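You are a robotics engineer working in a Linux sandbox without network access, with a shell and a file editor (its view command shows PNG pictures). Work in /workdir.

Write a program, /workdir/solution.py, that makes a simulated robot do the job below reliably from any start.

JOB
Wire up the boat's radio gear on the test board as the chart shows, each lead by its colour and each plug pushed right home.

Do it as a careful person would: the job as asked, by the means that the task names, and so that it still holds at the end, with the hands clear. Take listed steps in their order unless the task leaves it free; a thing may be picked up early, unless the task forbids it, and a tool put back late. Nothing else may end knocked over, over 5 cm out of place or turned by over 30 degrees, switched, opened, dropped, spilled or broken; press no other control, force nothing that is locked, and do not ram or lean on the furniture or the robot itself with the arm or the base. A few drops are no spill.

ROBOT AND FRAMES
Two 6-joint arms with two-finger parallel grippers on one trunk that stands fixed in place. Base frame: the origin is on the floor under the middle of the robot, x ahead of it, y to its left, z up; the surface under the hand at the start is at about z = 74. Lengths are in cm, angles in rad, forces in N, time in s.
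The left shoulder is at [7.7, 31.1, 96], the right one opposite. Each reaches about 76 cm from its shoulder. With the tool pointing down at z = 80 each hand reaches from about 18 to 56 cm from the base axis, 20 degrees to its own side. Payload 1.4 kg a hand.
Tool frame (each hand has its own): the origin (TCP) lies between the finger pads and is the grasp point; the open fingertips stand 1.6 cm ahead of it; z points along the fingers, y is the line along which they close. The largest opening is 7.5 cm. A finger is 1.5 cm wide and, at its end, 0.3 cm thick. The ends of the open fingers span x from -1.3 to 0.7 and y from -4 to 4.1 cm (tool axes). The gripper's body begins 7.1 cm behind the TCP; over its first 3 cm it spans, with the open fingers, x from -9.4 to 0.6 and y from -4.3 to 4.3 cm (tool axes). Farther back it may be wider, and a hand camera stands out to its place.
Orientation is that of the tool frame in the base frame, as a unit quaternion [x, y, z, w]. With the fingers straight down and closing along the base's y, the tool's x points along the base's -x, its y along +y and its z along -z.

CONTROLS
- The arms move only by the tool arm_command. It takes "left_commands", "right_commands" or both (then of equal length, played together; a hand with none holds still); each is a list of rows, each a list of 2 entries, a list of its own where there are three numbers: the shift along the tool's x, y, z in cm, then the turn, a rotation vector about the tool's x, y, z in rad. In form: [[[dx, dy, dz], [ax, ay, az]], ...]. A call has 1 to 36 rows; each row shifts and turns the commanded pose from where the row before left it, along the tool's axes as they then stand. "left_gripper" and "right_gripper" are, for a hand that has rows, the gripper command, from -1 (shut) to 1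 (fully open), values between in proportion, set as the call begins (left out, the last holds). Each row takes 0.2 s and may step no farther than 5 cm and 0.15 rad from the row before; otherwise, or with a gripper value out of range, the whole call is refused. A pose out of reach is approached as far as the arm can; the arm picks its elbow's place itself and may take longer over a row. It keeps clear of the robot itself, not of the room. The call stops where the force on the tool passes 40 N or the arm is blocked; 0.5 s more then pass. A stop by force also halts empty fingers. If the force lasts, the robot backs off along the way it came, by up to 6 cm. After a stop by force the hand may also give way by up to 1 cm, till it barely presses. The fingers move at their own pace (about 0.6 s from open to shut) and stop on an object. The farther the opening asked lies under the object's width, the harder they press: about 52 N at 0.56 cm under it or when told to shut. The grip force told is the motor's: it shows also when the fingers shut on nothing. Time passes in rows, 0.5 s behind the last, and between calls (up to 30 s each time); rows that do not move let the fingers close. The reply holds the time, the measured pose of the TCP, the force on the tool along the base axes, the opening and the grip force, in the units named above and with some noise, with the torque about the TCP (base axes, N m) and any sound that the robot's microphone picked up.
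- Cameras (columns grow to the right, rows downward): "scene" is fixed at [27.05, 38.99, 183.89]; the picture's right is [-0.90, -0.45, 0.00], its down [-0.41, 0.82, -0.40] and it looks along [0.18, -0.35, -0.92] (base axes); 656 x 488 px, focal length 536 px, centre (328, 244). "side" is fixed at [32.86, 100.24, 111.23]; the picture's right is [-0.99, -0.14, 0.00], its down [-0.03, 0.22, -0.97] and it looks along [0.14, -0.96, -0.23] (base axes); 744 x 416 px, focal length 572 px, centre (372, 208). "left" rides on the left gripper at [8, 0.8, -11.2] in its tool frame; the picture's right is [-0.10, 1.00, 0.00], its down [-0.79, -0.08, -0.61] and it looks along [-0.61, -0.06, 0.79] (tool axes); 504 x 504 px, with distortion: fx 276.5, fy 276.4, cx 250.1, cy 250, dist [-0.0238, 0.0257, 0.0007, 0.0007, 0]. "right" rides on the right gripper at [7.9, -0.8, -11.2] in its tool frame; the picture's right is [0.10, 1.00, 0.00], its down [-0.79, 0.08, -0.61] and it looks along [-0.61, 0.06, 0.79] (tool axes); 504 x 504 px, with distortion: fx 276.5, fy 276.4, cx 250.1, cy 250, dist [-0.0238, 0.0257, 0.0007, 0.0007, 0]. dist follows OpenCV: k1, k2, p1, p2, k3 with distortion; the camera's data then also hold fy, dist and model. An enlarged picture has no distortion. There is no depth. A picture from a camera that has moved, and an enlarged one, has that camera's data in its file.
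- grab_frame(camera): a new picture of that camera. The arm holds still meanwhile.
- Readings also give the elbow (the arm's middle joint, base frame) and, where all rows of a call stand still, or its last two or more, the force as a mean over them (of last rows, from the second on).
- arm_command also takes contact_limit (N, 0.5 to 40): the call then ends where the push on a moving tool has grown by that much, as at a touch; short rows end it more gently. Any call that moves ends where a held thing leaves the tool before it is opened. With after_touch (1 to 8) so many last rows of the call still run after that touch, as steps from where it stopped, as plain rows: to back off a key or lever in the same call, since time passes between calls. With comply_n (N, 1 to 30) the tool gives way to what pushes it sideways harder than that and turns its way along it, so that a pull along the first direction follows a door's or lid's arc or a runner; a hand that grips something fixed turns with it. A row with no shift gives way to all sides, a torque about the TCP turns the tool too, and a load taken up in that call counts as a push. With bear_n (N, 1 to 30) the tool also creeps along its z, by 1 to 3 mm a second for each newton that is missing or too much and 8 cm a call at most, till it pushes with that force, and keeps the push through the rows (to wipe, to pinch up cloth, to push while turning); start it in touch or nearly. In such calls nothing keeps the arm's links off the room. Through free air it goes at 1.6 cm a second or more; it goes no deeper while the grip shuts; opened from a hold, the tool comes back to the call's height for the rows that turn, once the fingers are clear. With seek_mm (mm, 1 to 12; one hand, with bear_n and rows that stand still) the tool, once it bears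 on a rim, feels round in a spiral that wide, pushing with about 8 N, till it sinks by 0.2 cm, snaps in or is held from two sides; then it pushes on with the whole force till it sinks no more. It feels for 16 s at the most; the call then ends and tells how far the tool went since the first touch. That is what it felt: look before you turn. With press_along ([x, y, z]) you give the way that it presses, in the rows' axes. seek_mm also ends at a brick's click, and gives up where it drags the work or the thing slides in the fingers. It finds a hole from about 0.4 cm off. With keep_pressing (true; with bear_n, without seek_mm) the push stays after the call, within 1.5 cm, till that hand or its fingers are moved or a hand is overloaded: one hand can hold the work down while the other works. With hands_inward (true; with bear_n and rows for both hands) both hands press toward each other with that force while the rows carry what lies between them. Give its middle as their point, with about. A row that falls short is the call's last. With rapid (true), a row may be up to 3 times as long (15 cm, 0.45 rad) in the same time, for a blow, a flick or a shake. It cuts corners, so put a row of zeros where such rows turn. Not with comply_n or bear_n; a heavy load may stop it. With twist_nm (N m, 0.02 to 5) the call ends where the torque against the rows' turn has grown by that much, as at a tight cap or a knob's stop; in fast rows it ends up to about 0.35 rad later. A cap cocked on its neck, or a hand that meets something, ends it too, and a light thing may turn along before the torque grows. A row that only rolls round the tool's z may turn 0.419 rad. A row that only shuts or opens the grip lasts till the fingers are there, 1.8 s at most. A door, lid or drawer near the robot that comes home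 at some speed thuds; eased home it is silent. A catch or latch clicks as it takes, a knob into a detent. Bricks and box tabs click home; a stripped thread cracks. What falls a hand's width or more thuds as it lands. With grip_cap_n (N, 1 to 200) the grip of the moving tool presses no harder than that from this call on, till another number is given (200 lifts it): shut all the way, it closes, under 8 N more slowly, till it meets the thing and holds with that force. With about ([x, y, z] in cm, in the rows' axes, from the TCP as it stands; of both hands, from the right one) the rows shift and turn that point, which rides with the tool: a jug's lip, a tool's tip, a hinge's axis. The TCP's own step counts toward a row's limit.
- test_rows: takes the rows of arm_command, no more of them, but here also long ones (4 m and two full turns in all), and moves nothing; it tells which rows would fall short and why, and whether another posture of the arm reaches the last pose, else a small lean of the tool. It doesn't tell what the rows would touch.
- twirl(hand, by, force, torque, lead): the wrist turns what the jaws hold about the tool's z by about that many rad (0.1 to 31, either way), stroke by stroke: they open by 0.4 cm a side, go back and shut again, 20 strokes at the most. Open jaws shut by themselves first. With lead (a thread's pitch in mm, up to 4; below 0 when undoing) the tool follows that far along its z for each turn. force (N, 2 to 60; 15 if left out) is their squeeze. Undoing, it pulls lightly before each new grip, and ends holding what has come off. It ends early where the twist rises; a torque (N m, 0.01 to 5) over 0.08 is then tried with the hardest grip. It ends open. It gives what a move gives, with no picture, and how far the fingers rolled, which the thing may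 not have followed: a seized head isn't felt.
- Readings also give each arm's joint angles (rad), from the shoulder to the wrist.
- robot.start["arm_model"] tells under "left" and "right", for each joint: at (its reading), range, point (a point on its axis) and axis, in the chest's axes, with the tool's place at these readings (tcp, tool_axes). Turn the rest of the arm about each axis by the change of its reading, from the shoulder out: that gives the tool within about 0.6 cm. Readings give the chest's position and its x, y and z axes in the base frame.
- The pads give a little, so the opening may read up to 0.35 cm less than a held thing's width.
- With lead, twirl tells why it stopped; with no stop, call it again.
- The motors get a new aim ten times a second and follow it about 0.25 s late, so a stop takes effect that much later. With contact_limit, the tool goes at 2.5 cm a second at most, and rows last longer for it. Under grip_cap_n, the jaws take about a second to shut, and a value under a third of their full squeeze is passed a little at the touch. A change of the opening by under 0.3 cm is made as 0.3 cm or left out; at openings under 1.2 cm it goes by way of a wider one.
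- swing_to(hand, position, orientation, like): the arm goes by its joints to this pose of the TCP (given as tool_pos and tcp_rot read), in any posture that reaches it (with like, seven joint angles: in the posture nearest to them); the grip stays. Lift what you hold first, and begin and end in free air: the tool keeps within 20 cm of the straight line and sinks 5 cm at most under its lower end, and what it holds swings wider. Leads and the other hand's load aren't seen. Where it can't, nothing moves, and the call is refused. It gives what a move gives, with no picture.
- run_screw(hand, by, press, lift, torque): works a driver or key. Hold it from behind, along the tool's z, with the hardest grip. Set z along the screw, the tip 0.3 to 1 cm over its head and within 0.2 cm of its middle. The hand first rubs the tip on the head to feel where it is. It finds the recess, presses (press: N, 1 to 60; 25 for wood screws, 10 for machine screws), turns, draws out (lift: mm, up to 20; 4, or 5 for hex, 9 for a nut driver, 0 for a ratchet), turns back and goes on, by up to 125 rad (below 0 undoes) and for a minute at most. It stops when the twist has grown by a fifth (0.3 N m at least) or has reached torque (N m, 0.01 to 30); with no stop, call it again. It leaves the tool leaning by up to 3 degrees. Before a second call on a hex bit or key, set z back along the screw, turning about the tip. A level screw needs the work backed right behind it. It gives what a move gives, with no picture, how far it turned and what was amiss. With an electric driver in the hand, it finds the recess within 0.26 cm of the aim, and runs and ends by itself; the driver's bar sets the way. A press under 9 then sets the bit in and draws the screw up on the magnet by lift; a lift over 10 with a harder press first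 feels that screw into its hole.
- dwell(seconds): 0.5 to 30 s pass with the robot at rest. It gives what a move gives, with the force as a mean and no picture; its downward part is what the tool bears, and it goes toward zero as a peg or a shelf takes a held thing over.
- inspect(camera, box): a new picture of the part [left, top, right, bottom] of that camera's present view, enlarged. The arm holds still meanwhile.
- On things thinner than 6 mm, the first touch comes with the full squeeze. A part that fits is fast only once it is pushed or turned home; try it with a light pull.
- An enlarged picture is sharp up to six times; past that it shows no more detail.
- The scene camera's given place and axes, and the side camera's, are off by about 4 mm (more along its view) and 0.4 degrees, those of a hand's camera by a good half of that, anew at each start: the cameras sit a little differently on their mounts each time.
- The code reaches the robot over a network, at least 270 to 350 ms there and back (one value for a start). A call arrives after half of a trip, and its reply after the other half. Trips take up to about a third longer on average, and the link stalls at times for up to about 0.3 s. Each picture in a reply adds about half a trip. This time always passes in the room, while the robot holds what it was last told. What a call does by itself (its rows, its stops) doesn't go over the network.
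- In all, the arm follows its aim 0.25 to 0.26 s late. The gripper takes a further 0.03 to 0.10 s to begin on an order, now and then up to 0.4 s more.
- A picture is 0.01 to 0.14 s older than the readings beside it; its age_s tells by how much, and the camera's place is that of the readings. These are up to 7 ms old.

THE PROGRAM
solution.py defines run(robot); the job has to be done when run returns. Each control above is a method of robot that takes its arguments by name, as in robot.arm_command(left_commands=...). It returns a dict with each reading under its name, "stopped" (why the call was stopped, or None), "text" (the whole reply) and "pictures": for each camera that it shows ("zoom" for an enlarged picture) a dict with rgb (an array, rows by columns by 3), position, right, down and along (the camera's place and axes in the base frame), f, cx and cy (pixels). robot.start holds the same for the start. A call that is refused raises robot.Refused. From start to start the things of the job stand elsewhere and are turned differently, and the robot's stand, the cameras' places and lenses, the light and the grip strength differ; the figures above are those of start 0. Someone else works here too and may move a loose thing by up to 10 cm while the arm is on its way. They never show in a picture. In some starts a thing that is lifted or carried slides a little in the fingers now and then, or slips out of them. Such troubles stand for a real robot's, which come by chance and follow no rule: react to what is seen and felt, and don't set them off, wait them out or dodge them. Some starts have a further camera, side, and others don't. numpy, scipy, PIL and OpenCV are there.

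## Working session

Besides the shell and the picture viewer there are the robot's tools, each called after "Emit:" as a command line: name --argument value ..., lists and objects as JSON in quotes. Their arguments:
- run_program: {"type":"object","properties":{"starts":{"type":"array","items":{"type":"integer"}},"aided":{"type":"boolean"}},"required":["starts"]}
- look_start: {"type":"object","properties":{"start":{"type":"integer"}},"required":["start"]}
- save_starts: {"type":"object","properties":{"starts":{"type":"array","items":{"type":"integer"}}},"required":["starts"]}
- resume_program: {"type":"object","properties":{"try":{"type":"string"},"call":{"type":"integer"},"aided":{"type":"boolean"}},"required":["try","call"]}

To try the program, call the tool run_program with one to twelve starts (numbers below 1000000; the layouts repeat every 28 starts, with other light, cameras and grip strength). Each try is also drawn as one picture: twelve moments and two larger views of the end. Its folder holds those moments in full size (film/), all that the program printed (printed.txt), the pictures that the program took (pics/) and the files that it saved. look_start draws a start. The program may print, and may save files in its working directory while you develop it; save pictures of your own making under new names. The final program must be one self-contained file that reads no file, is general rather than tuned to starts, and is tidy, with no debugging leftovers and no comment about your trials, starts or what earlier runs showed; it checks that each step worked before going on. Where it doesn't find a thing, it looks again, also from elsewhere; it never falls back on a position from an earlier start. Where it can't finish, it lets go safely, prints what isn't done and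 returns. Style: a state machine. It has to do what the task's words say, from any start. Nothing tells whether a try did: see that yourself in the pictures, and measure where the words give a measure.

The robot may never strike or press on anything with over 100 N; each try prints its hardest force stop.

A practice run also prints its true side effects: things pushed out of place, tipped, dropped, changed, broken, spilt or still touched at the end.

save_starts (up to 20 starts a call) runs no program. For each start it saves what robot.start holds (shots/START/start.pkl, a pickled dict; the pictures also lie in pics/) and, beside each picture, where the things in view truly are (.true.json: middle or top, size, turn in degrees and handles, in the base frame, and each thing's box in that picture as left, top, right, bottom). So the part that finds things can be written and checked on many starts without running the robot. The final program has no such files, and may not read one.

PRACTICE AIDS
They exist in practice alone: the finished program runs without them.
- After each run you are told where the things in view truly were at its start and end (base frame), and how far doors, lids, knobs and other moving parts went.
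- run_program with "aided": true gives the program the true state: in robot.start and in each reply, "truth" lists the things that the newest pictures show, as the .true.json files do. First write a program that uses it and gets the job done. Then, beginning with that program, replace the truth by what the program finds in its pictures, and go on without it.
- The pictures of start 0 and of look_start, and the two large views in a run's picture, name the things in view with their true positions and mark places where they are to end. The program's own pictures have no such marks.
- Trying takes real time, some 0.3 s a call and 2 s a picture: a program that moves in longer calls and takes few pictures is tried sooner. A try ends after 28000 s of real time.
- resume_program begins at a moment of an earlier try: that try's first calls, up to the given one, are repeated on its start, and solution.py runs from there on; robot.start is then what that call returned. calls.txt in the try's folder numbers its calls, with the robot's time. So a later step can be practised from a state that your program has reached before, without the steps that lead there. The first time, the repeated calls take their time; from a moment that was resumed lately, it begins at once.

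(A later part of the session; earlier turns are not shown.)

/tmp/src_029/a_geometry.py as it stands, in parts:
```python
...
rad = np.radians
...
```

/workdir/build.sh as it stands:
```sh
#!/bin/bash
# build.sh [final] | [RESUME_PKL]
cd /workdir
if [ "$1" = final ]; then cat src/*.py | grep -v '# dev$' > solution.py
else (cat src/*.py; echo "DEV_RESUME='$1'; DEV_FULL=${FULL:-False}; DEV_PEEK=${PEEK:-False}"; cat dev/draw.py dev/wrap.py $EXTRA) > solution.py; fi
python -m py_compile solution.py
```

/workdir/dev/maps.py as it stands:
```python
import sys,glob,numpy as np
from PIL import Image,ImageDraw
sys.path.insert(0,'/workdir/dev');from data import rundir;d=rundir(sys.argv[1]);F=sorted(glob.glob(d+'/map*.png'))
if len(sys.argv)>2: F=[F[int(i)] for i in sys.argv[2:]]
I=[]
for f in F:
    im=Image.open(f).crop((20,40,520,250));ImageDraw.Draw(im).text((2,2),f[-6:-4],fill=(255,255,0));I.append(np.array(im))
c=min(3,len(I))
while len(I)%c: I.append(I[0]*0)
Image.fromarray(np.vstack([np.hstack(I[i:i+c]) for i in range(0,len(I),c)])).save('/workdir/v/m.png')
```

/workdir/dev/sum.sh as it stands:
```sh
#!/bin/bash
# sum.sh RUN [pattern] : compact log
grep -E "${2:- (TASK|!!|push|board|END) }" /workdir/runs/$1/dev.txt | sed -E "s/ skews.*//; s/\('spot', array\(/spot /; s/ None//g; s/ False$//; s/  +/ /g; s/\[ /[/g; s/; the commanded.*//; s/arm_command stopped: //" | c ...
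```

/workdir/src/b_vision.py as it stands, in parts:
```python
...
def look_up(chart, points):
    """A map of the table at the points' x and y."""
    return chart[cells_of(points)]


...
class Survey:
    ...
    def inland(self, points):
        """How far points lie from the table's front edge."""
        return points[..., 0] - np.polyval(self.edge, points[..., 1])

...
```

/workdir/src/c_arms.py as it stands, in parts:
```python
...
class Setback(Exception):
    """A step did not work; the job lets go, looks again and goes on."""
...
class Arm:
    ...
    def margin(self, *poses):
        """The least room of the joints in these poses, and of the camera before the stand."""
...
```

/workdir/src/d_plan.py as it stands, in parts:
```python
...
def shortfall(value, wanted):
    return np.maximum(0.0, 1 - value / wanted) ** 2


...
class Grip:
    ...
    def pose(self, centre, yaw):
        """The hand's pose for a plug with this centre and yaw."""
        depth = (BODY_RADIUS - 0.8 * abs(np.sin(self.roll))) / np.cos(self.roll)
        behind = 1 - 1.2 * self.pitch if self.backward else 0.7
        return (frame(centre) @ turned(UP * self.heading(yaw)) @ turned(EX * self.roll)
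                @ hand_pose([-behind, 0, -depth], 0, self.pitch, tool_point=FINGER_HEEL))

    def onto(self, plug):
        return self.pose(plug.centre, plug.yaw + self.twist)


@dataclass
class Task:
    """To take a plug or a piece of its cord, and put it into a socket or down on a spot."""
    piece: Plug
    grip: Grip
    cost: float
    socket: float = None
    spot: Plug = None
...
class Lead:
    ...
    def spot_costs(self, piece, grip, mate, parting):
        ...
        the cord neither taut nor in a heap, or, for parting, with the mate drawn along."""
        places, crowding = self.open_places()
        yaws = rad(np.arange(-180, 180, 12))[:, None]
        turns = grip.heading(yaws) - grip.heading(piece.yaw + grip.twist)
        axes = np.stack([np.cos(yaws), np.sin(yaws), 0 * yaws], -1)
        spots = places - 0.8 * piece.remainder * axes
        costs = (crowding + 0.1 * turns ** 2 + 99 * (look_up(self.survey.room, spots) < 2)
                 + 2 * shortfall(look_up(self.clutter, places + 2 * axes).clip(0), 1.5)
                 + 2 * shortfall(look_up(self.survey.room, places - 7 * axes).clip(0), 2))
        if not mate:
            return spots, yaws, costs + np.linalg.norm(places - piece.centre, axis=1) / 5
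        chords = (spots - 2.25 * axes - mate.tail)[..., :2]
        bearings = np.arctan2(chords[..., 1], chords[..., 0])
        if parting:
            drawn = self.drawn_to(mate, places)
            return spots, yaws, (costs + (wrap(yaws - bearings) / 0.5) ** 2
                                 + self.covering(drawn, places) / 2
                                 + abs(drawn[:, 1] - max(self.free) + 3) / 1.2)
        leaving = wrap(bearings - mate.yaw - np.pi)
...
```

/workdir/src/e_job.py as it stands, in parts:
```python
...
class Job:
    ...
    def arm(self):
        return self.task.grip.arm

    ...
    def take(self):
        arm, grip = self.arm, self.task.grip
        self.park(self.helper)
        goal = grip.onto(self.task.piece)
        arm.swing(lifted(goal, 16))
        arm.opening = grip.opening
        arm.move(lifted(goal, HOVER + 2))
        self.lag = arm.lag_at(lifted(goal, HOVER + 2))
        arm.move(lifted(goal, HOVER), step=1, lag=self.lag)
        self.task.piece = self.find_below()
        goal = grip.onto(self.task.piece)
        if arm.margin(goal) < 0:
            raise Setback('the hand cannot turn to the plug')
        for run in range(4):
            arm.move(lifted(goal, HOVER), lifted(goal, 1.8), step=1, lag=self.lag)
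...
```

View /workdir/v/m.png

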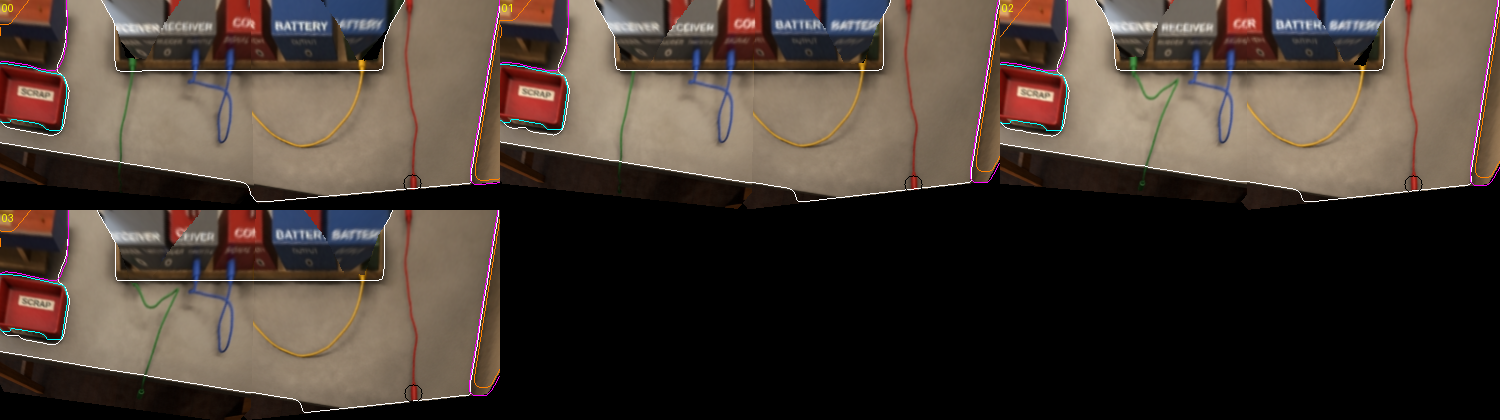

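```bash
cd /workdir && python - <<'EOF'
p='src/d_plan.py';s=open(p).read()
s=s.replace("""                 + 2 * shortfall(look_up(self.survey.room, places - 7 * axes).clip(0), 2))
""","""                 + 2 * shortfall(look_up(self.survey.room, places - 7 * axes).clip(0), 2)
                 + 1.5 * piece.remainder * shortfall(self.survey.inland(places), 14))
""")
s=s.replace("""    def onto(self, plug):
        return self.pose(plug.centre, plug.yaw + self.twist)
""","""    def onto(self, plug):
        return self.pose(plug.centre, plug.yaw + self.twist)

    def adapted(self, plug):
        \"\"\"This grip, or the nearest twist of it with which the hand gets to the plug.\"\"\"
        for change in rad([0, 4, -4, 8, -8, 12, -12, 16, -16, 20, -20]):
            grip = replace(self, twist=self.twist + change)
            if abs(grip.twist) < rad(37) and self.arm.margin(grip.onto(plug)) > 0.02:
                return grip
        raise Setback('the hand cannot turn to the plug')
""")
open(p,'w').write(s)
p='src/e_job.py';s=open(p).read()
s=s.replace("""        goal = grip.onto(self.task.piece)
        if arm.margin(goal) < 0:
            raise Setback('the hand cannot turn to the plug')
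""","""        grip = self.task.grip = grip.adapted(self.task.piece)
        goal = grip.onto(self.task.piece)
""")
open(p,'w').write(s)
EOF
python dev/plan2.py 029_start6 327 388 414 2>&1 | cut -c1-220; cat > /tmp/cap.py <<'EOF'
MOST_ROUNDS = 14
EOF
EXTRA=/tmp/cap.py ./build.sh /workdir/runs/029_start6/state327.pkl
```

```text
327 green [-18.24  25.86] 180 left [15.  0. 24.] back=0 op 3.2 cost 11.8 sock None rem 19 spot [-11.39  15.92] -96 summit [-0.79 23.2  16.9 ] 0.6s edge [  0.14 -22.15]
388 green [-18.26  25.87] 177 left [15.  0. 24.] back=0 op 3.2 cost 12.0 sock None rem 19 spot [-11.81  17.32] -84 summit [-0.79 23.2  16.9 ] 0.6s edge [  0.15 -22.23]
414 green [-18.25  25.75] 180 left [15.  0. 24.] back=0 op 3.2 cost 11.9 sock None rem 19 spot [-9.99 17.32] -96 summit [-0.79 23.2  16.9 ] 0.5s edge [  0.15 -22.26]
```

Emit:
resume_program --try "029_start6" --call 327

```text
start 6: the program ran to its end; ended at 819 s after 78 calls; force stops 0; side effects: none; picture: runs/032_start6/film.png
truly, at the start (base frame, cm): green lead middle [60.2, 14.7, 74.2]; green plug middle [42.0, 13.1, 74.6], turned 95.0 degrees; green plug middle [78.4, 16.3, 74.6], turned -85.0 degrees; blue lead middle [43.3, -22.0, 74.2]; blue plug middle [43.3, -3.7, 74.6], turned 0.0 degrees; blue plug middle [43.3, -40.3, 74.6], turned -180.0 degrees; yellow lead middle [39.2, -14.5, 74.2]; yellow plug middle [42.2, 5.8, 74.6], turned -8.0 degrees; yellow plug middle [36.4, -34.9, 74.6], turned 172.0 degrees; red lead middle [52.6, -47.6, 74.2]; red plug middle [34.9, -51.1, 74.6], turned 101.0 degrees; radio test board middle [57.1, -14.2, 80.2], turned -81.0 degrees; scrap tray middle [38.5, 26.0, 75.4], turned -90.0 degrees
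truly, at the end (base frame, cm): green lead middle [43.6, 2.7, 76.5]; green plug middle [47.3, 7.8, 77.7], turned -81.0 degrees; green plug middle [42.6, 11.8, 74.6], turned 160.0 degrees; blue lead middle [42.3, -8.8, 77.0]; blue plug middle [50.1, -9.4, 77.7], turned -81.0 degrees; blue plug middle [49.1, -3.3, 77.7], turned -81.0 degrees; yellow lead middle [43.4, -27.5, 75.9]; yellow plug middle [50.7, -14.4, 77.7], turned -82.0 degrees; yellow plug middle [54.6, -37.6, 77.7], turned -81.0 degrees; red lead middle [52.6, -47.6, 74.2]; red plug middle [34.8, -51.0, 74.6], turned 101.0 degrees; motor clamp middle [36.8, 42.0, 74.5], turned -95.0 degrees; scrap tray middle [38.5, 26.0, 75.4], turned -90.0 degrees; thumb nut middle [42.3, 42.0, 74.8], turned 0.0 degrees; launch hull middle [52.0, 40.0, 79.0], turned -90.0 degrees; new motor middle [39.4, 54.2, 75.1], turned -86.0 degrees
Not done: green (1 not home), red (2 not home)
```

```bash
cd /workdir; cut -c1-170 runs/032_start6/dev.txt | grep -v -E '==|seated\?|view|camera shift|board|refit|above|down|tow' | head -70; python dev/maps.py 032_start6
```

```text
5 plugs r(-22.8,-32.6,-180|1.26) seated [5.8, 12.0, 0.8, -22.65, 23.2]
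5 TASK green [-18.24  25.76] -177.00 left [15.  0. 24.] False 3.20 cost 11.79 socket None ('spot', array([-11.39,  15.92]), -96) [-0.79 23.2  16.9 ] 19.25
10 !! take: the hand cannot turn to the plug
17 plugs r(-22.8,-32.8,-180|1.30) seated [5.8, 12.0, 0.8, -22.65, 23.2]
17 TASK green [-18.27  25.76] 180.00 left [15.  0. 24.] False 3.20 cost 15.23 socket None ('spot', array([-11.39,  15.92]), -96) [-0.79 23.2  16.9 ] 19.25
22 !! take: the hand cannot turn to the plug
29 plugs r(-22.8,-32.8,-180|1.30) seated [5.8, 12.0, 0.8, -22.65, 23.2]
29 TASK green [-18.25  25.75] 180.00 left [ 15.   0. -12.] True 3.20 cost 19.31 socket None ('spot', array([-4.74, 16.65]), -144) [-0.79 23.2  16.9 ] 19.25
37 shut [ 0.11  0.28 -0.6 ] 0.12
43 laid [ 0.16 -0.28  0.24] 0.16 [-1.4, -0.5, 5.0]
50 plugs r(-22.8,-32.8,-180|1.30) seated [5.8, 12.0, 0.8, -22.65, 23.2]
50 TASK green [-19.69  20.8 ] 151.00 left [ 15.   0. -12.] True 3.20 cost 15.47 socket None ('spot', array([-9.28, 21.32]), 72) [-0.85 23.2  16.66] 13.25
59 shut [-0.18  0.07 -0.36] 0.16
67 laid [ 0.98 -1.18  1.96] 0.16 [0.6, 0.5, 1.4]
74 plugs g(-5.0,28.0,60|1.26) r(-23.0,-32.8,-180|1.29) seated [5.8, 12.0, 0.8, -22.65, 23.2]
78 !! Not done: green (1 not home), red (2 not home)
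78 END real 138
```

View /workdir/v/m.png

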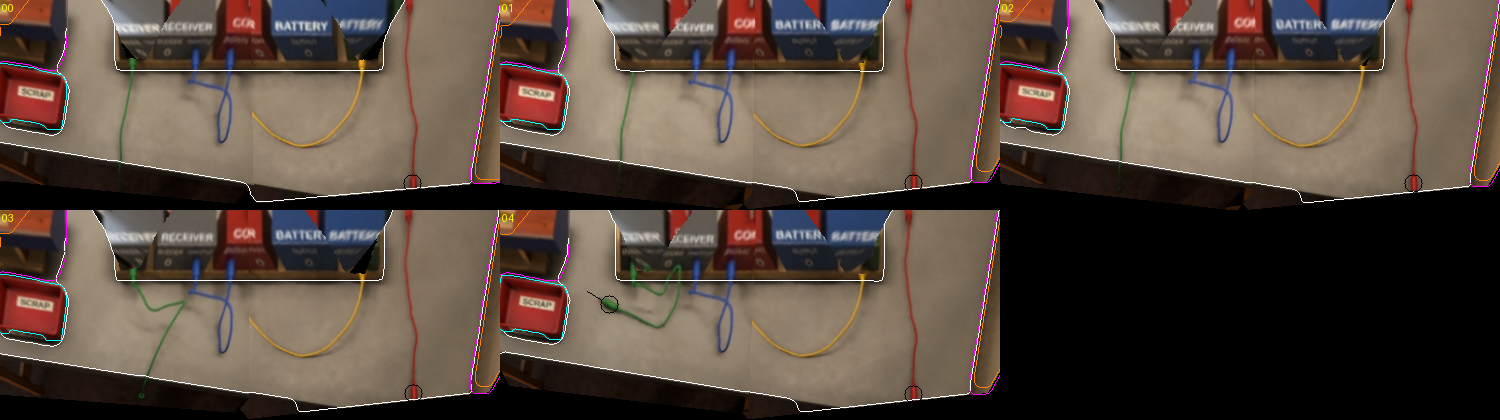

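```bash
cd /workdir && python - <<'EOF'
p='src/d_plan.py';s=open(p).read()
s=s.replace("""        for change in rad([0, 4, -4, 8, -8, 12, -12, 16, -16, 20, -20]):
            grip = replace(self, twist=self.twist + change)
            if abs(grip.twist) < rad(37) and self.arm.margin(grip.onto(plug)) > 0.02:
""","""        most = rad(55 if plug.remainder else 37)
        for change in sorted(rad(np.arange(-32, 33, 4)), key=abs):
            grip = replace(self, twist=self.twist + change)
            if abs(grip.twist) < most and self.arm.margin(grip.onto(plug)) > 0.02:
""")
open(p,'w').write(s)
EOF
./build.sh; rm -rf /tmp/src_033; cp -r src /tmp/src_033; df -h /workdir | tail -1; du -sh runs
```

```text
/dev/vda        252G  5.3G   76G   7% /
3.1G	runs
```

Emit:
run_program --starts '[7,9,10,11,12,13,15,16]'

```text
start 7: the program ran to its end; ended at 823 s after 399 calls; force stops 0; side effects: none; picture: runs/033_start7/film.png
truly, at the start (base frame, cm): green lead middle [51.5, 22.6, 74.2]; green plug middle [33.3, 21.1, 74.6], turned 95.0 degrees; green plug middle [69.8, 24.0, 74.6], turned -85.0 degrees; blue lead middle [39.5, -3.4, 74.2]; blue plug middle [40.4, 14.9, 74.6], turned -3.0 degrees; blue plug middle [38.6, -21.7, 74.6], turned 177.0 degrees; yellow lead middle [32.7, -8.2, 74.2]; yellow plug middle [36.1, 12.1, 74.6], turned -9.0 degrees; yellow plug middle [29.4, -28.5, 74.6], turned 171.0 degrees; red lead middle [47.8, -36.9, 74.2]; red plug middle [30.0, -34.1, 74.6], turned 81.0 degrees; red plug middle [65.7, -39.9, 74.6], turned -99.0 degrees; scrap tray middle [33.5, 36.0, 75.4], turned -90.0 degrees; motor clamp middle [31.8, 52.0, 74.5], turned -95.0 degrees; thumb nut middle [37.3, 52.0, 74.8], turned 0.0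 degrees; launch hull middle [47.0, 50.0, 79.0], turned -90.0 degrees
truly, at the end (base frame, cm): green lead middle [36.9, 8.1, 77.0]; green plug middle [44.0, 9.0, 77.7], turned -91.0 degrees; green plug middle [44.0, 15.2, 77.7], turned -90.0 degrees; blue lead middle [36.7, 4.0, 76.2]; blue plug middle [43.9, -2.1, 77.7], turned -91.0 degrees; blue plug middle [43.9, 4.0, 77.7], turned -90.0 degrees; yellow lead middle [34.1, -18.8, 76.0]; yellow plug middle [43.6, -7.2, 77.7], turned -92.0 degrees; yellow plug middle [43.4, -30.6, 77.7], turned 81.0 degrees; red lead middle [34.1, -16.0, 75.8]; red plug middle [43.6, -12.2, 77.7], turned -90.0 degrees; red plug middle [43.5, -21.0, 77.7], turned -92.0 degrees; scrap tray middle [33.5, 36.0, 75.4], turned -90.0 degrees; motor clamp middle [31.8, 52.0, 74.5], turned -95.0 degrees; thumb nut middle [37.3, 52.0, 74.8], turned 0.0 degrees; launch hull middle [47.0, 50.0, 79.0], turned -90.0 degrees
All eight plugs are home.

start 9: the program ran to its end; ended at 957 s after 487 calls; force stops 0; side effects: none; picture: runs/033_start9/film.png
truly, at the start (base frame, cm): green lead middle [51.9, 23.8, 74.2]; green plug middle [33.7, 21.6, 74.6], turned 97.0 degrees; green plug middle [70.0, 26.0, 74.6], turned -83.0 degrees; blue lead middle [39.0, -7.1, 74.2]; blue plug middle [41.5, 11.0, 74.6], turned -11.0 degrees; blue plug middle [37.2, -25.2, 74.6], turned 174.0 degrees; yellow lead middle [40.7, -0.6, 74.3]; yellow plug middle [40.4, 19.7, 74.6], turned -8.0 degrees; yellow plug middle [41.0, -21.0, 74.6], turned 178.0 degrees; red lead middle [57.2, -34.8, 74.2]; red plug middle [39.6, -39.3, 74.6], turned 104.0 degrees; scrap tray middle [33.5, 36.0, 75.4], turned -90.0 degrees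; motor clamp middle [31.8, 52.0, 74.5], turned -95.0 degrees; thumb nut middle [37.3, 52.0, 74.8], turned 0.0 degrees; launch hull middle [47.0, 50.0, 79.0], turned -90.0 degrees; new motor middle [34.4, 64.2, 75.1], turned -86.0 degrees
truly, at the end (base frame, cm): green lead middle [35.2, 10.9, 76.9]; green plug middle [45.0, 10.7, 77.7], turned -83.0 degrees; green plug middle [44.2, 16.9, 77.7], turned -83.0 degrees; blue lead middle [37.9, 3.3, 76.4]; blue plug middle [46.3, -0.4, 77.7], turned -83.0 degrees; blue plug middle [45.6, 5.8, 77.7], turned -88.0 degrees; yellow lead middle [39.0, -18.7, 75.9]; yellow plug middle [46.7, -5.4, 77.7], turned 98.0 degrees; yellow plug middle [49.5, -28.7, 77.7], turned 96.0 degrees; red lead middle [38.5, -14.9, 76.0]; red plug middle [48.3, -19.1, 77.7], turned -83.0 degrees; red plug middle [47.3, -10.4, 77.7], turned -84.0 degrees; scrap tray middle [33.5, 36.0, 75.4], turned -90.0 degrees; motor clamp middle [31.8, 52.0, 74.5], turned -95.0 degrees; thumb nut middle [37.3, 52.0, 74.8], turned 0.0 degrees; launch hull middle [47.0, 50.0, 79.0], turned -90.0 degrees
All eight plugs are home.

start 10: the program ran to its end; ended at 988 s after 519 calls; force stops 1, the hardest at 40 N; side effects: none; picture: runs/033_start10/film.png
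truly, at the start (base frame, cm): green lead middle [47.9, 24.9, 74.2]; green plug middle [29.7, 27.0, 74.6], turned 83.0 degrees; green plug middle [66.0, 22.7, 74.6], turned -97.0 degrees; blue lead middle [38.4, -13.7, 74.2]; blue plug middle [36.6, 4.5, 74.6], turned 6.0 degrees; blue plug middle [40.3, -31.9, 74.6], turned -174.0 degrees; yellow lead middle [30.3, -11.3, 74.2]; yellow plug middle [31.9, 9.2, 74.6], turned -4.0 degrees; yellow plug middle [28.7, -31.8, 74.6], turned 176.0 degrees; red lead middle [47.4, -39.1, 74.2]; red plug middle [29.3, -39.7, 74.6], turned 91.0 degrees; red plug middle [65.4, -38.8, 74.6], turned -89.0 degrees; scrap tray middle [33.5, 36.0, 75.4], turned -90.0 degrees; radio test board middle [53.6, -6.3, 80.2], turned -97.0 degrees; launch hull middle [47.0, 50.0, 79.0], turned -90.0 degrees
truly, at the end (base frame, cm): green lead middle [40.0, 16.0, 76.1]; green plug middle [49.4, 11.3, 77.7], turned -95.0 degrees; green plug middle [50.1, 17.5, 77.7], turned -97.0 degrees; blue lead middle [41.0, 7.8, 76.0]; blue plug middle [48.1, 0.2, 77.7], turned -97.0 degrees; blue plug middle [48.8, 6.3, 77.7], turned -96.0 degrees; yellow lead middle [36.8, -15.3, 75.7]; yellow plug middle [47.3, -4.8, 77.7], turned -95.0 degrees; yellow plug middle [44.6, -28.1, 77.7], turned -96.0 degrees; red lead middle [28.8, -37.5, 74.4]; red plug middle [33.4, -44.3, 74.6], turned -55.0 degrees; red plug middle [38.9, -25.0, 74.6], turned -50.0 degrees; scrap tray middle [33.5, 36.0, 75.4], turned -90.0 degrees; motor clamp middle [31.8, 52.0, 74.5], turned -95.0 degrees; thumb nut middle [37.3, 52.0, 74.8], turned 0.0 degrees; launch hull middle [47.0, 50.0, 79.0], turned -90.0 degrees
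Not done: red (2 not home)

start 11: the program ran to its end; ended at 789 s after 382 calls; force stops 0; side effects: none; picture: runs/033_start11/film.png
truly, at the start (base frame, cm): green lead middle [47.7, 25.8, 74.2]; green plug middle [29.4, 26.2, 74.6], turned 89.0 degrees; green plug middle [66.0, 25.3, 74.6], turned -91.0 degrees; blue lead middle [39.0, 1.1, 74.2]; blue plug middle [38.1, 19.4, 74.6], turned 3.0 degrees; blue plug middle [40.0, -17.2, 74.6], turned -177.0 degrees; yellow lead middle [28.2, -9.6, 74.2]; yellow plug middle [29.1, 11.0, 74.6], turned -3.0 degrees; yellow plug middle [27.3, -30.1, 74.6], turned 177.0 degrees; red lead middle [48.6, -37.4, 74.2]; red plug middle [30.7, -40.3, 74.6], turned 99.0 degrees; red plug middle [66.4, -34.6, 74.6], turned -81.0 degrees; radio test board middle [50.8, -6.2, 80.2], turned -93.0 degrees; scrap tray middle [33.5, 36.0, 75.4], turned -90.0 degrees
truly, at the end (base frame, cm): green lead middle [40.0, 14.3, 75.7]; green plug middle [45.9, 17.3, 77.7], turned -93.0 degrees; green plug middle [45.6, 11.1, 77.7], turned -95.0 degrees; blue lead middle [35.3, 3.7, 76.2]; blue plug middle [45.3, 6.1, 77.7], turned -95.0 degrees; blue plug middle [45.0, -0.1, 77.7], turned -93.0 degrees; yellow lead middle [34.7, -16.3, 75.7]; yellow plug middle [44.5, -5.1, 77.7], turned -92.0 degrees; yellow plug middle [43.3, -28.5, 77.7], turned -93.0 degrees; red lead middle [34.6, -13.5, 76.0]; red plug middle [43.8, -18.9, 77.7], turned -92.0 degrees; red plug middle [44.3, -10.1, 77.7], turned -93.0 degrees; scrap tray middle [33.5, 36.0, 75.4], turned -90.0 degrees; motor clamp middle [31.8, 52.0, 74.5], turned -95.0 degrees; thumb nut middle [37.3, 52.0, 74.8], turned 0.0 degrees; launch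 hull middle [47.0, 50.0, 79.0], turned -90.0 degrees
All eight plugs are home.

start 12: the program ran to its end; ended at 925 s after 428 calls; force stops 0; side effects: none; picture: runs/033_start12/film.png
truly, at the start (base frame, cm): green lead middle [54.6, 21.3, 74.2]; green plug middle [36.6, 24.4, 74.6], turned 80.0 degrees; green plug middle [72.7, 18.3, 74.6], turned -100.0 degrees; blue lead middle [37.7, -5.4, 74.2]; blue plug middle [38.2, 12.9, 74.6], turned -1.0 degrees; blue plug middle [37.3, -23.7, 74.6], turned 179.0 degrees; yellow lead middle [31.9, -5.2, 74.2]; yellow plug middle [32.8, 15.4, 74.6], turned -2.0 degrees; yellow plug middle [31.1, -25.7, 74.6], turned 178.0 degrees; red lead middle [50.6, -39.9, 74.2]; red plug middle [32.7, -37.6, 74.6], turned 82.0 degrees; red plug middle [68.5, -42.5, 74.6], turned -98.0 degrees; radio test board middle [50.5, -8.1, 80.2], turned -98.0 degrees; scrap tray middle [33.5, 36.0, 75.4], turned -90.0 degrees
truly, at the end (base frame, cm): green lead middle [41.9, 9.5, 77.5]; green plug middle [48.6, 9.8, 77.7], turned -101.0 degrees; green plug middle [49.6, 15.8, 77.7], turned -100.0 degrees; blue lead middle [39.3, 6.2, 76.0]; blue plug middle [46.5, -1.3, 77.7], turned -101.0 degrees; blue plug middle [47.7, 4.8, 77.7], turned -100.0 degrees; yellow lead middle [34.3, -15.5, 75.6]; yellow plug middle [45.4, -6.2, 77.7], turned -100.0 degrees; yellow plug middle [41.2, -29.2, 77.7], turned -101.0 degrees; red lead middle [34.4, -15.2, 76.7]; red plug middle [42.9, -19.7, 77.7], turned 80.0 degrees; red plug middle [44.5, -11.1, 77.7], turned 80.0 degrees; scrap tray middle [33.5, 36.0, 75.4], turned -90.0 degrees; motor clamp middle [31.8, 52.0, 74.5], turned -95.0 degrees; thumb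 nut middle [37.3, 52.0, 74.8], turned 0.0 degrees; launch hull middle [47.0, 50.0, 79.0], turned -90.0 degrees
All eight plugs are home.

start 13: the program ran to its end; ended at 1038 s after 517 calls; force stops 3, the hardest at 47 N; side effects: none; picture: runs/033_start13/film.png
truly, at the start (base frame, cm): green lead middle [53.4, 33.9, 74.2]; green plug middle [35.3, 36.3, 74.6], turned 82.0 degrees; green plug middle [71.5, 31.4, 74.6], turned -98.0 degrees; blue lead middle [46.6, 0.5, 74.2]; blue plug middle [48.3, 18.7, 74.6], turned -5.0 degrees; blue plug middle [44.9, -17.7, 74.6], turned 175.0 degrees; yellow lead middle [37.6, 7.7, 74.2]; yellow plug middle [38.5, 28.2, 74.6], turned -3.0 degrees; yellow plug middle [36.7, -12.9, 74.6], turned 177.0 degrees; red lead middle [61.8, -30.1, 74.2]; red plug middle [43.9, -27.6, 74.6], turned 82.0 degrees; red plug middle [79.7, -32.7, 74.6], turned -98.0 degrees; scrap tray middle [38.5, 46.0, 75.4], turned -90.0 degrees; motor clamp middle [36.8, 62.0, 74.5], turned -95.0 degrees; thumb nut middle [42.3, 62.0, 74.8], turned 0.0 degrees; launch hull middle [52.0, 60.0, 79.0], turned -90.0 degrees
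truly, at the end (base frame, cm): green lead middle [44.1, 25.5, 76.1]; green plug middle [53.7, 21.3, 77.7], turned -93.0 degrees; green plug middle [54.2, 27.5, 77.7], turned -95.0 degrees; blue lead middle [43.2, 14.0, 75.8]; blue plug middle [53.2, 16.4, 77.7], turned -95.0 degrees; blue plug middle [52.8, 10.2, 77.7], turned -94.0 degrees; yellow lead middle [45.1, -6.2, 75.3]; yellow plug middle [50.4, -18.2, 77.7], turned 84.0 degrees; yellow plug middle [52.2, 5.2, 77.7], turned -94.0 degrees; red lead middle [48.5, -5.9, 75.4]; red plug middle [51.1, -8.6, 77.8], turned -96.0 degrees; red plug middle [51.8, 0.2, 77.7], turned -93.0 degrees; scrap tray middle [38.5, 46.0, 75.4], turned -90.0 degrees; motor clamp middle [36.8, 62.0, 74.5], turned -95.0 degrees; thumb nut middle [42.3, 62.0, 74.8], turned 0.0 degrees; launch hull middle [52.0, 60.0, 79.0], turned -90.0 degrees
All eight plugs are home.

start 15: the program ran to its end; ended at 1072 s after 526 calls; force stops 3, the hardest at 54 N; side effects: none; picture: runs/033_start15/film.png
truly, at the start (base frame, cm): green lead middle [48.6, 36.3, 74.2]; green plug middle [30.3, 37.3, 74.6], turned 87.0 degrees; green plug middle [66.9, 35.2, 74.6], turned -93.0 degrees; blue lead middle [39.0, -1.9, 74.2]; blue plug middle [35.9, 16.1, 74.6], turned 10.0 degrees; blue plug middle [42.2, -20.0, 74.6], turned -170.0 degrees; yellow lead middle [28.8, -0.8, 74.2]; yellow plug middle [29.8, 19.8, 74.6], turned -3.0 degrees; yellow plug middle [27.9, -21.3, 74.6], turned 177.0 degrees; red lead middle [51.0, -30.7, 74.2]; red plug middle [33.1, -28.5, 74.6], turned 83.0 degrees; red plug middle [68.9, -33.1, 74.6], turned -97.0 degrees; radio test board middle [53.5, 1.9, 80.2], turned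 -96.0 degrees; scrap tray middle [33.5, 46.0, 75.4], turned -90.0 degrees
truly, at the end (base frame, cm): green lead middle [42.5, 19.2, 77.1]; green plug middle [49.2, 19.4, 77.7], turned 83.0 degrees; green plug middle [49.8, 25.6, 77.7], turned 84.0 degrees; blue lead middle [40.3, 15.2, 76.0]; blue plug middle [48.0, 8.3, 77.7], turned -96.0 degrees; blue plug middle [48.7, 14.4, 77.7], turned -96.0 degrees; yellow lead middle [37.0, -6.7, 75.7]; yellow plug middle [47.3, 3.3, 77.7], turned -96.0 degrees; yellow plug middle [44.9, -20.0, 77.7], turned -96.0 degrees; red lead middle [37.0, -6.4, 76.7]; red plug middle [45.8, -10.4, 77.8], turned -102.0 degrees; red plug middle [46.8, -1.7, 77.7], turned 83.0 degrees; scrap tray middle [33.5, 46.0, 75.4], turned -90.0 degrees; motor clamp middle [31.8, 62.0, 74.5], turned -95.0 degrees; launch hull middle [47.0, 60.0, 79.0], turned -90.0 degrees; thumb nut middle [37.3, 62.0, 74.8], turned 0.0 degrees
All eight plugs are home.

start 16: the program ran to its end; ended at 1178 s after 592 calls; force stops 3, the hardest at 52 N; side effects: none; picture: runs/033_start16/film.png
truly, at the start (base frame, cm): green lead middle [59.1, 26.1, 74.2]; green plug middle [40.8, 25.7, 74.6], turned 91.0 degrees; green plug middle [77.3, 26.3, 74.6], turned -89.0 degrees; blue lead middle [41.8, 0.1, 74.2]; blue plug middle [42.7, 18.4, 74.6], turned -3.0 degrees; blue plug middle [41.0, -18.1, 74.6], turned 177.0 degrees; yellow lead middle [36.2, -3.3, 74.2]; yellow plug middle [38.8, 17.1, 74.6], turned -7.0 degrees; yellow plug middle [33.8, -23.7, 74.6], turned 173.0 degrees; red lead middle [55.2, -28.1, 74.2]; red plug middle [37.4, -30.7, 74.6], turned 97.0 degrees; red plug middle [73.1, -25.5, 74.6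], turned -82.0 degrees; radio test board middle [53.5, -1.6, 80.4], turned -96.0 degrees; scrap tray middle [38.5, 41.0, 75.4], turned -90.0 degrees
truly, at the end (base frame, cm): green lead middle [39.9, -24.3, 76.5]; green plug middle [34.2, -11.4, 74.8], turned 24.0 degrees; green plug middle [37.6, -35.7, 74.6], turned -85.0 degrees; blue lead middle [27.4, 3.8, 75.0]; blue plug middle [36.2, 8.4, 77.7], turned -78.0 degrees; blue plug middle [37.5, 2.3, 77.7], turned -77.0 degrees; yellow lead middle [31.9, -15.5, 75.2]; yellow plug middle [38.3, -2.6, 77.7], turned -77.0 degrees; yellow plug middle [43.4, -25.5, 77.6], turned -77.0 degrees; red lead middle [31.3, -13.8, 75.4]; red plug middle [41.4, -16.1, 77.7], turned -76.0 degrees; red plug middle [39.5, -7.5, 77.7], turned -78.0 degrees; scrap tray middle [38.5, 41.0, 75.4], turned -90.0 degrees; motor clamp middle [36.8, 57.0, 74.5], turned -95.0 degrees; thumb nut middle [42.3, 57.0, 74.8], turned 0.0 degrees; launch hull middle [52.0, 55.0, 79.0], turned -90.0 degrees
Not done: green (2 not home)
```

```bash
cd /workdir; for s in 10 16; do echo "== $s"; dev/sum.sh 033_start$s ' (TASK|!!|END|STOPPED) ' | cut -c1-170; done
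```

```text
== 10
5 TASK yellow [-16.8 -28.4] -90.00 right [20. 0. 0.] False 3.20 cost 0.92 socket spot [-10.2, -41.4]), -72)
29 TASK blue [-13.2 8.8] 102.00 right [35. 0. 0.] False 3.20 cost 0.35 socket 5.80
53 STOPPED arm_command stopped in row 9 (left hand): the force on the tool passed its limit at 40 N (the readings are from after the stop)
64 TASK blue [-7.6 -22.2] -66.00 left [42. 7. 0.] False 3.20 cost 1.33 socket 12.00
97 TASK yellow [-17.6 -2. ] 96.00 right [35. 0. 0.] False 3.20 cost 0.33 socket 0.80
133 TASK yellow [-10.8 -33.8] -78.00 right [35. 0. 0.] False 3.20 cost 0.03 socket -22.65
167 TASK green [-22.2 30.4] -180.00 left [10. 7. 0.] True 3.20 cost 4.92 socket spot [-14.4, 3.4]), -120) [-24. 30.61 28. ]
192 TASK green [-12.6 4.6] -120.00 left [35. 0. 0.] False 3.20 cost 0.03 socket 23.20
202 !! take: the plug does not show between the fingers
203 TASK green [-15.42 4.28] -117.00 left [35. 0. 0.] False 3.20 cost 0 socket spot [-15.8, 4.8]), -120)
215 TASK green [-15.8 5.2] -126.00 left [35. 0. 0.] False 3.20 cost 0.04 socket 23.20
228 !! take: the plug does not show between the fingers
229 TASK green [-17.57 5.17] -137.00 left [35. 0. 0.] False 3.20 cost 0 socket spot [-17.2, 4.8]), -120)
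241 TASK green [-16.4 4.2] -132.00 left [35. 0. 0.] False 3.20 cost 3.28 socket 23.20
253 !! take: the plug sits badly in the fingers
254 TASK green [-18.25 3.75] -123.00 left [35. 0. 0.] False 3.20 cost 0 socket spot [-14.4, 3.4]), -108)
266 TASK red [-15.4 -33. ] -162.00 right [10. 0. 0.] True 3.20 cost 4.44 socket spot [-11.6, -40. ]), 48) [-22.5 -31.99 28. ]
296 TASK red [-9.2 -41.8] 48.00 right [42. -7. -12.] False 3.20 cost 5.32 socket -13.05
299 STOPPED arm_command stopped in row 4 (right hand): the arm was blocked
299 !! take: stopped in row 4 (right hand): the arm was blocked
306 TASK red [-9. -41.8] 48.00 right [35. -7. 0.] False 3.20 cost 6.15 socket -13.05
308 STOPPED swing_to stopped (right hand): the arm was blocked (forearm on something outside)
308 !! take: swing_to stopped: stopped (right hand): the arm was blocked (forearm on something outside)
315 TASK red [-8.8 -41.8] 48.00 right [10. -7. 0.] False 3.20 cost 8.80 socket spot [-11.6, -38.6]), 48)
339 TASK green [-14.4 3.6] -114.00 left [35. 0. 0.] False 3.20 cost 8.04 socket 23.20
351 !! take: the plug does not show between the fingers
352 TASK green [-16.19 3.3 ] -113.00 left [35. 0. 0.] False 3.20 cost 0 socket spot [-15.8, 3.4]), -108)
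364 TASK green [-14.4 3.4] -114.00 left [20. 0. 0.] False 3.20 cost 11.53 socket spot [-18.6, -17.6]), -96)
388 TASK green [-10.8 19. ] 84.00 left [35. 0. -12.] False 3.20 cost 1.18 socket 23.20
399 !! take: the plug sits badly in the fingers
400 TASK green [-12.95 18.94] 60.00 left [35. 0. 0.] False 3.20 cost 0 socket spot [-20. , -3.6]), -72)
420 TASK green [-19. -0.8] -42.00 left [35. 0. -12.] False 3.20 cost 0.67 socket 23.20
453 TASK green [-19. -3.4] -84.00 left [35. 0. 0.] False 3.20 cost 0.08 socket 17.00
488 TASK red [-10.8 -40. ] 36.00 right [35. 0. 0.] False 3.20 cost 5.50 socket -13.05
494 STOPPED arm_command stopped in row 6 (right hand): the arm was blocked
494 !! take: stopped in row 6 (right hand): the arm was blocked
496 STOPPED arm_command stopped in row 6 (right hand): the arm was blocked
496 !! recover: stopped in row 6 (right hand): the arm was blocked
498 STOPPED arm_command stopped in row 6 (right hand): the arm was blocked
498 !! recover: stopped in row 6 (right hand): the arm was blocked
505 TASK red [-11. -40.] 36.00 right [35. 0. 0.] False 3.20 cost 5.43 socket -13.05
508 STOPPED arm_command stopped in row 3 (right hand): the arm was blocked
508 !! take: stopped in row 3 (right hand): the arm was blocked
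519 !! Not done: red (2 not home)
519 END real 1251
== 16
5 TASK yellow [-12.4 -24. ] -90.00 right [20. 0. 12.] False 3.20 cost 3.68 socket spot [-10.2, -40. ]), -84)
28 TASK blue [-7.8 18.6] 90.00 left [35. 0. -12.] False 3.20 cost 0.62 socket 12.00
63 TASK blue [-6.4 -15.2] -54.00 left [35. 0. 0.] False 3.20 cost 0.15 socket 5.80
98 TASK yellow [-12.2 0.8] 90.00 right [35. 0. 0.] False 3.20 cost 0.34 socket 0.80
132 TASK yellow [-11.8 -31.4] -72.00 right [35. 0. 0.] False 3.20 cost 0.04 socket -22.65
164 TASK green [-10.2 26. ] -174.00 left [20. 0. 0.] True 3.20 cost 4.54 socket spot [-10.2, 21.6]), 72) [-23. 30.52 28. ]
184 STOPPED arm_command stopped in row 8 (left hand): the force on the tool passed its limit at 42 N (the readings are from after the stop)
184 !! lay_down: stopped in row 8 (left hand): the force on the tool passed its limit at 42 N (the readings are from after the stop)
185 TASK green [-12.36 22.16] 74.00 left [20. 0. 0.] True 3.20 cost 0 socket spot [-10.27, 26.21]), -173)
192 !! lay_down: the lead is caught
193 TASK green [-14.3 22.59] 156.00 left [20. 0. 0.] True 3.20 cost 0 socket spot [-14.3 , 22.59]), 156)
198 STOPPED arm_command stopped in row 3 (left hand): the force on the tool passed its limit at 52 N (the readings are from after the stop)
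198 !! lay_down: stopped in row 3 (left hand): the force on the tool passed its limit at 52 N (the readings are from after the stop)
199 TASK green [-14.41 22.26] 156.00 left [20. 0. 0.] True 3.20 cost 0 socket spot [-10.27, 26.21]), -173)
203 !! lay_down: the lead is caught
210 TASK green [-3.4 29.4] -54.00 left [20. 0. 0.] False 3.20 cost 10.36 socket spot [-6., -5.]), -72)
235 TASK green [0.6 29. ] 78.00 left [35. 0. 0.] True 3.20 cost 9.42 socket spot [-7.4, -10.6]), 144)
263 TASK green [-7.2 -9.6] 132.00 right [20. 0. 0.] True 3.20 cost 10.51 socket spot [-6., -12.]), 108)
284 TASK red [-8. -26.6] 168.00 right [20. 0. 0.] True 3.20 cost 5.04 socket spot [-10.2, -26. ]), -84) [-21. -33.32 28. ]
311 TASK red [-10.2 -26.2] -60.00 right [20. 0. 0.] False 3.20 cost 5.93 socket spot [-13. , -34.4]), -96) [-8. -34.58 28. ]
338 TASK red [7. -32.] -24.00 right [35. 7. 0.] False 3.20 cost 0.67 socket -4.20
371 TASK red [-15.8 -31.2] -72.00 right [35. 0. 0.] False 3.20 cost 0.00 socket -13.05
379 STOPPED arm_command stopped in row 1 (right hand): the force on the tool passed its limit at 40 N (the readings are from after the stop)
430 TASK green [-5.32 -16.79] 141.00 right [15. 0. 0.] True 2.40 cost 15.93 socket spot [-5.48, -26.63]), -96) 6.25
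459 TASK green [-12.8 -26.4] 162.00 right [20. 0. 0.] True 3.20 cost 13.50 socket spot [-10.2, -28.8]), 168)
481 TASK green [-9.6 -29.4] 168.00 right [20. 0. 0.] True 3.20 cost 15.00 socket spot [-7.4, -28.8]), 168)
503 TASK green [-5.6 -28.8] 168.00 right [20. 0. 0.] True 3.20 cost 16.50 socket spot [-7.4, -30.2]), 168)
525 TASK green [-7.2 -30. ] 168.00 right [20. 0. 0.] True 3.20 cost 18.00 socket spot [-6. , -30.2]), 168)
546 TASK green [-5.6 -30.6] 174.00 right [20. 0. 0.] True 3.20 cost 19.50 socket spot [-10.2, -31.6]), 168)
567 TASK green [-8.4 -31.6] 174.00 right [20. 0. 0.] True 3.20 cost 21.00 socket spot [-8.8, -31.6]), 168)
592 !! Not done: green (2 not home)
592 END real 1657
```

```bash
cd /workdir && for s in 7 9 11 12 13 15; do echo "== $s"; grep -c TASK runs/033_start$s/dev.txt; dev/sum.sh 033_start$s ' (!!|STOPPED|REFUSED) ' | cut -c1-150; done; python dev/maps.py 033_start16
```

```text
== 7
12
248 !! take: the fingers have not got it alone (opening 0.0 cm)
399 !! All eight plugs are home.
== 9
16
252 STOPPED arm_command stopped in row 16 (left hand): the arm was blocked (hand on something outside)
487 !! All eight plugs are home.
== 11
11
382 !! All eight plugs are home.
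== 12
12
428 !! All eight plugs are home.
== 13
20
22 STOPPED arm_command stopped in row 4 (right hand): the force on the tool passed its limit at 40 N (the readings are from after the stop)
22 !! lay_down: stopped in row 4 (right hand): the force on the tool passed its limit at 40 N (the readings are from after the stop)
51 STOPPED arm_command stopped in row 1 (right hand): the force on the tool passed its limit at 47 N (the readings are from after the stop)
51 !! lay_down: stopped in row 1 (right hand): the force on the tool passed its limit at 47 N (the readings are from after the stop)
82 STOPPED arm_command stopped in row 5 (right hand): the force on the tool passed its limit at 40 N (the readings are from after the stop)
82 !! lay_down: stopped in row 5 (right hand): the force on the tool passed its limit at 40 N (the readings are from after the stop)
109 !! take: the plug does not show between the fingers
201 !! take: the fingers have not got it alone (opening 0.0 cm)
517 !! All eight plugs are home.
== 15
21
20 STOPPED arm_command stopped in row 3 (right hand): the force on the tool passed its limit at 54 N (the readings are from after the stop)
20 !! lay_down: stopped in row 3 (right hand): the force on the tool passed its limit at 54 N (the readings are from after the stop)
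48 STOPPED arm_command stopped in row 3 (right hand): the force on the tool passed its limit at 43 N (the readings are from after the stop)
48 !! lay_down: stopped in row 3 (right hand): the force on the tool passed its limit at 43 N (the readings are from after the stop)
75 STOPPED arm_command stopped in row 3 (right hand): the force on the tool passed its limit at 50 N (the readings are from after the stop)
75 !! lay_down: stopped in row 3 (right hand): the force on the tool passed its limit at 50 N (the readings are from after the stop)
181 !! sight_board: the plug sits badly in the fingers
275 !! take: the fingers have not got it alone (opening 0.0 cm)
294 !! take: the fingers have not got it alone (opening 0.0 cm)
526 !! All eight plugs are home.
```

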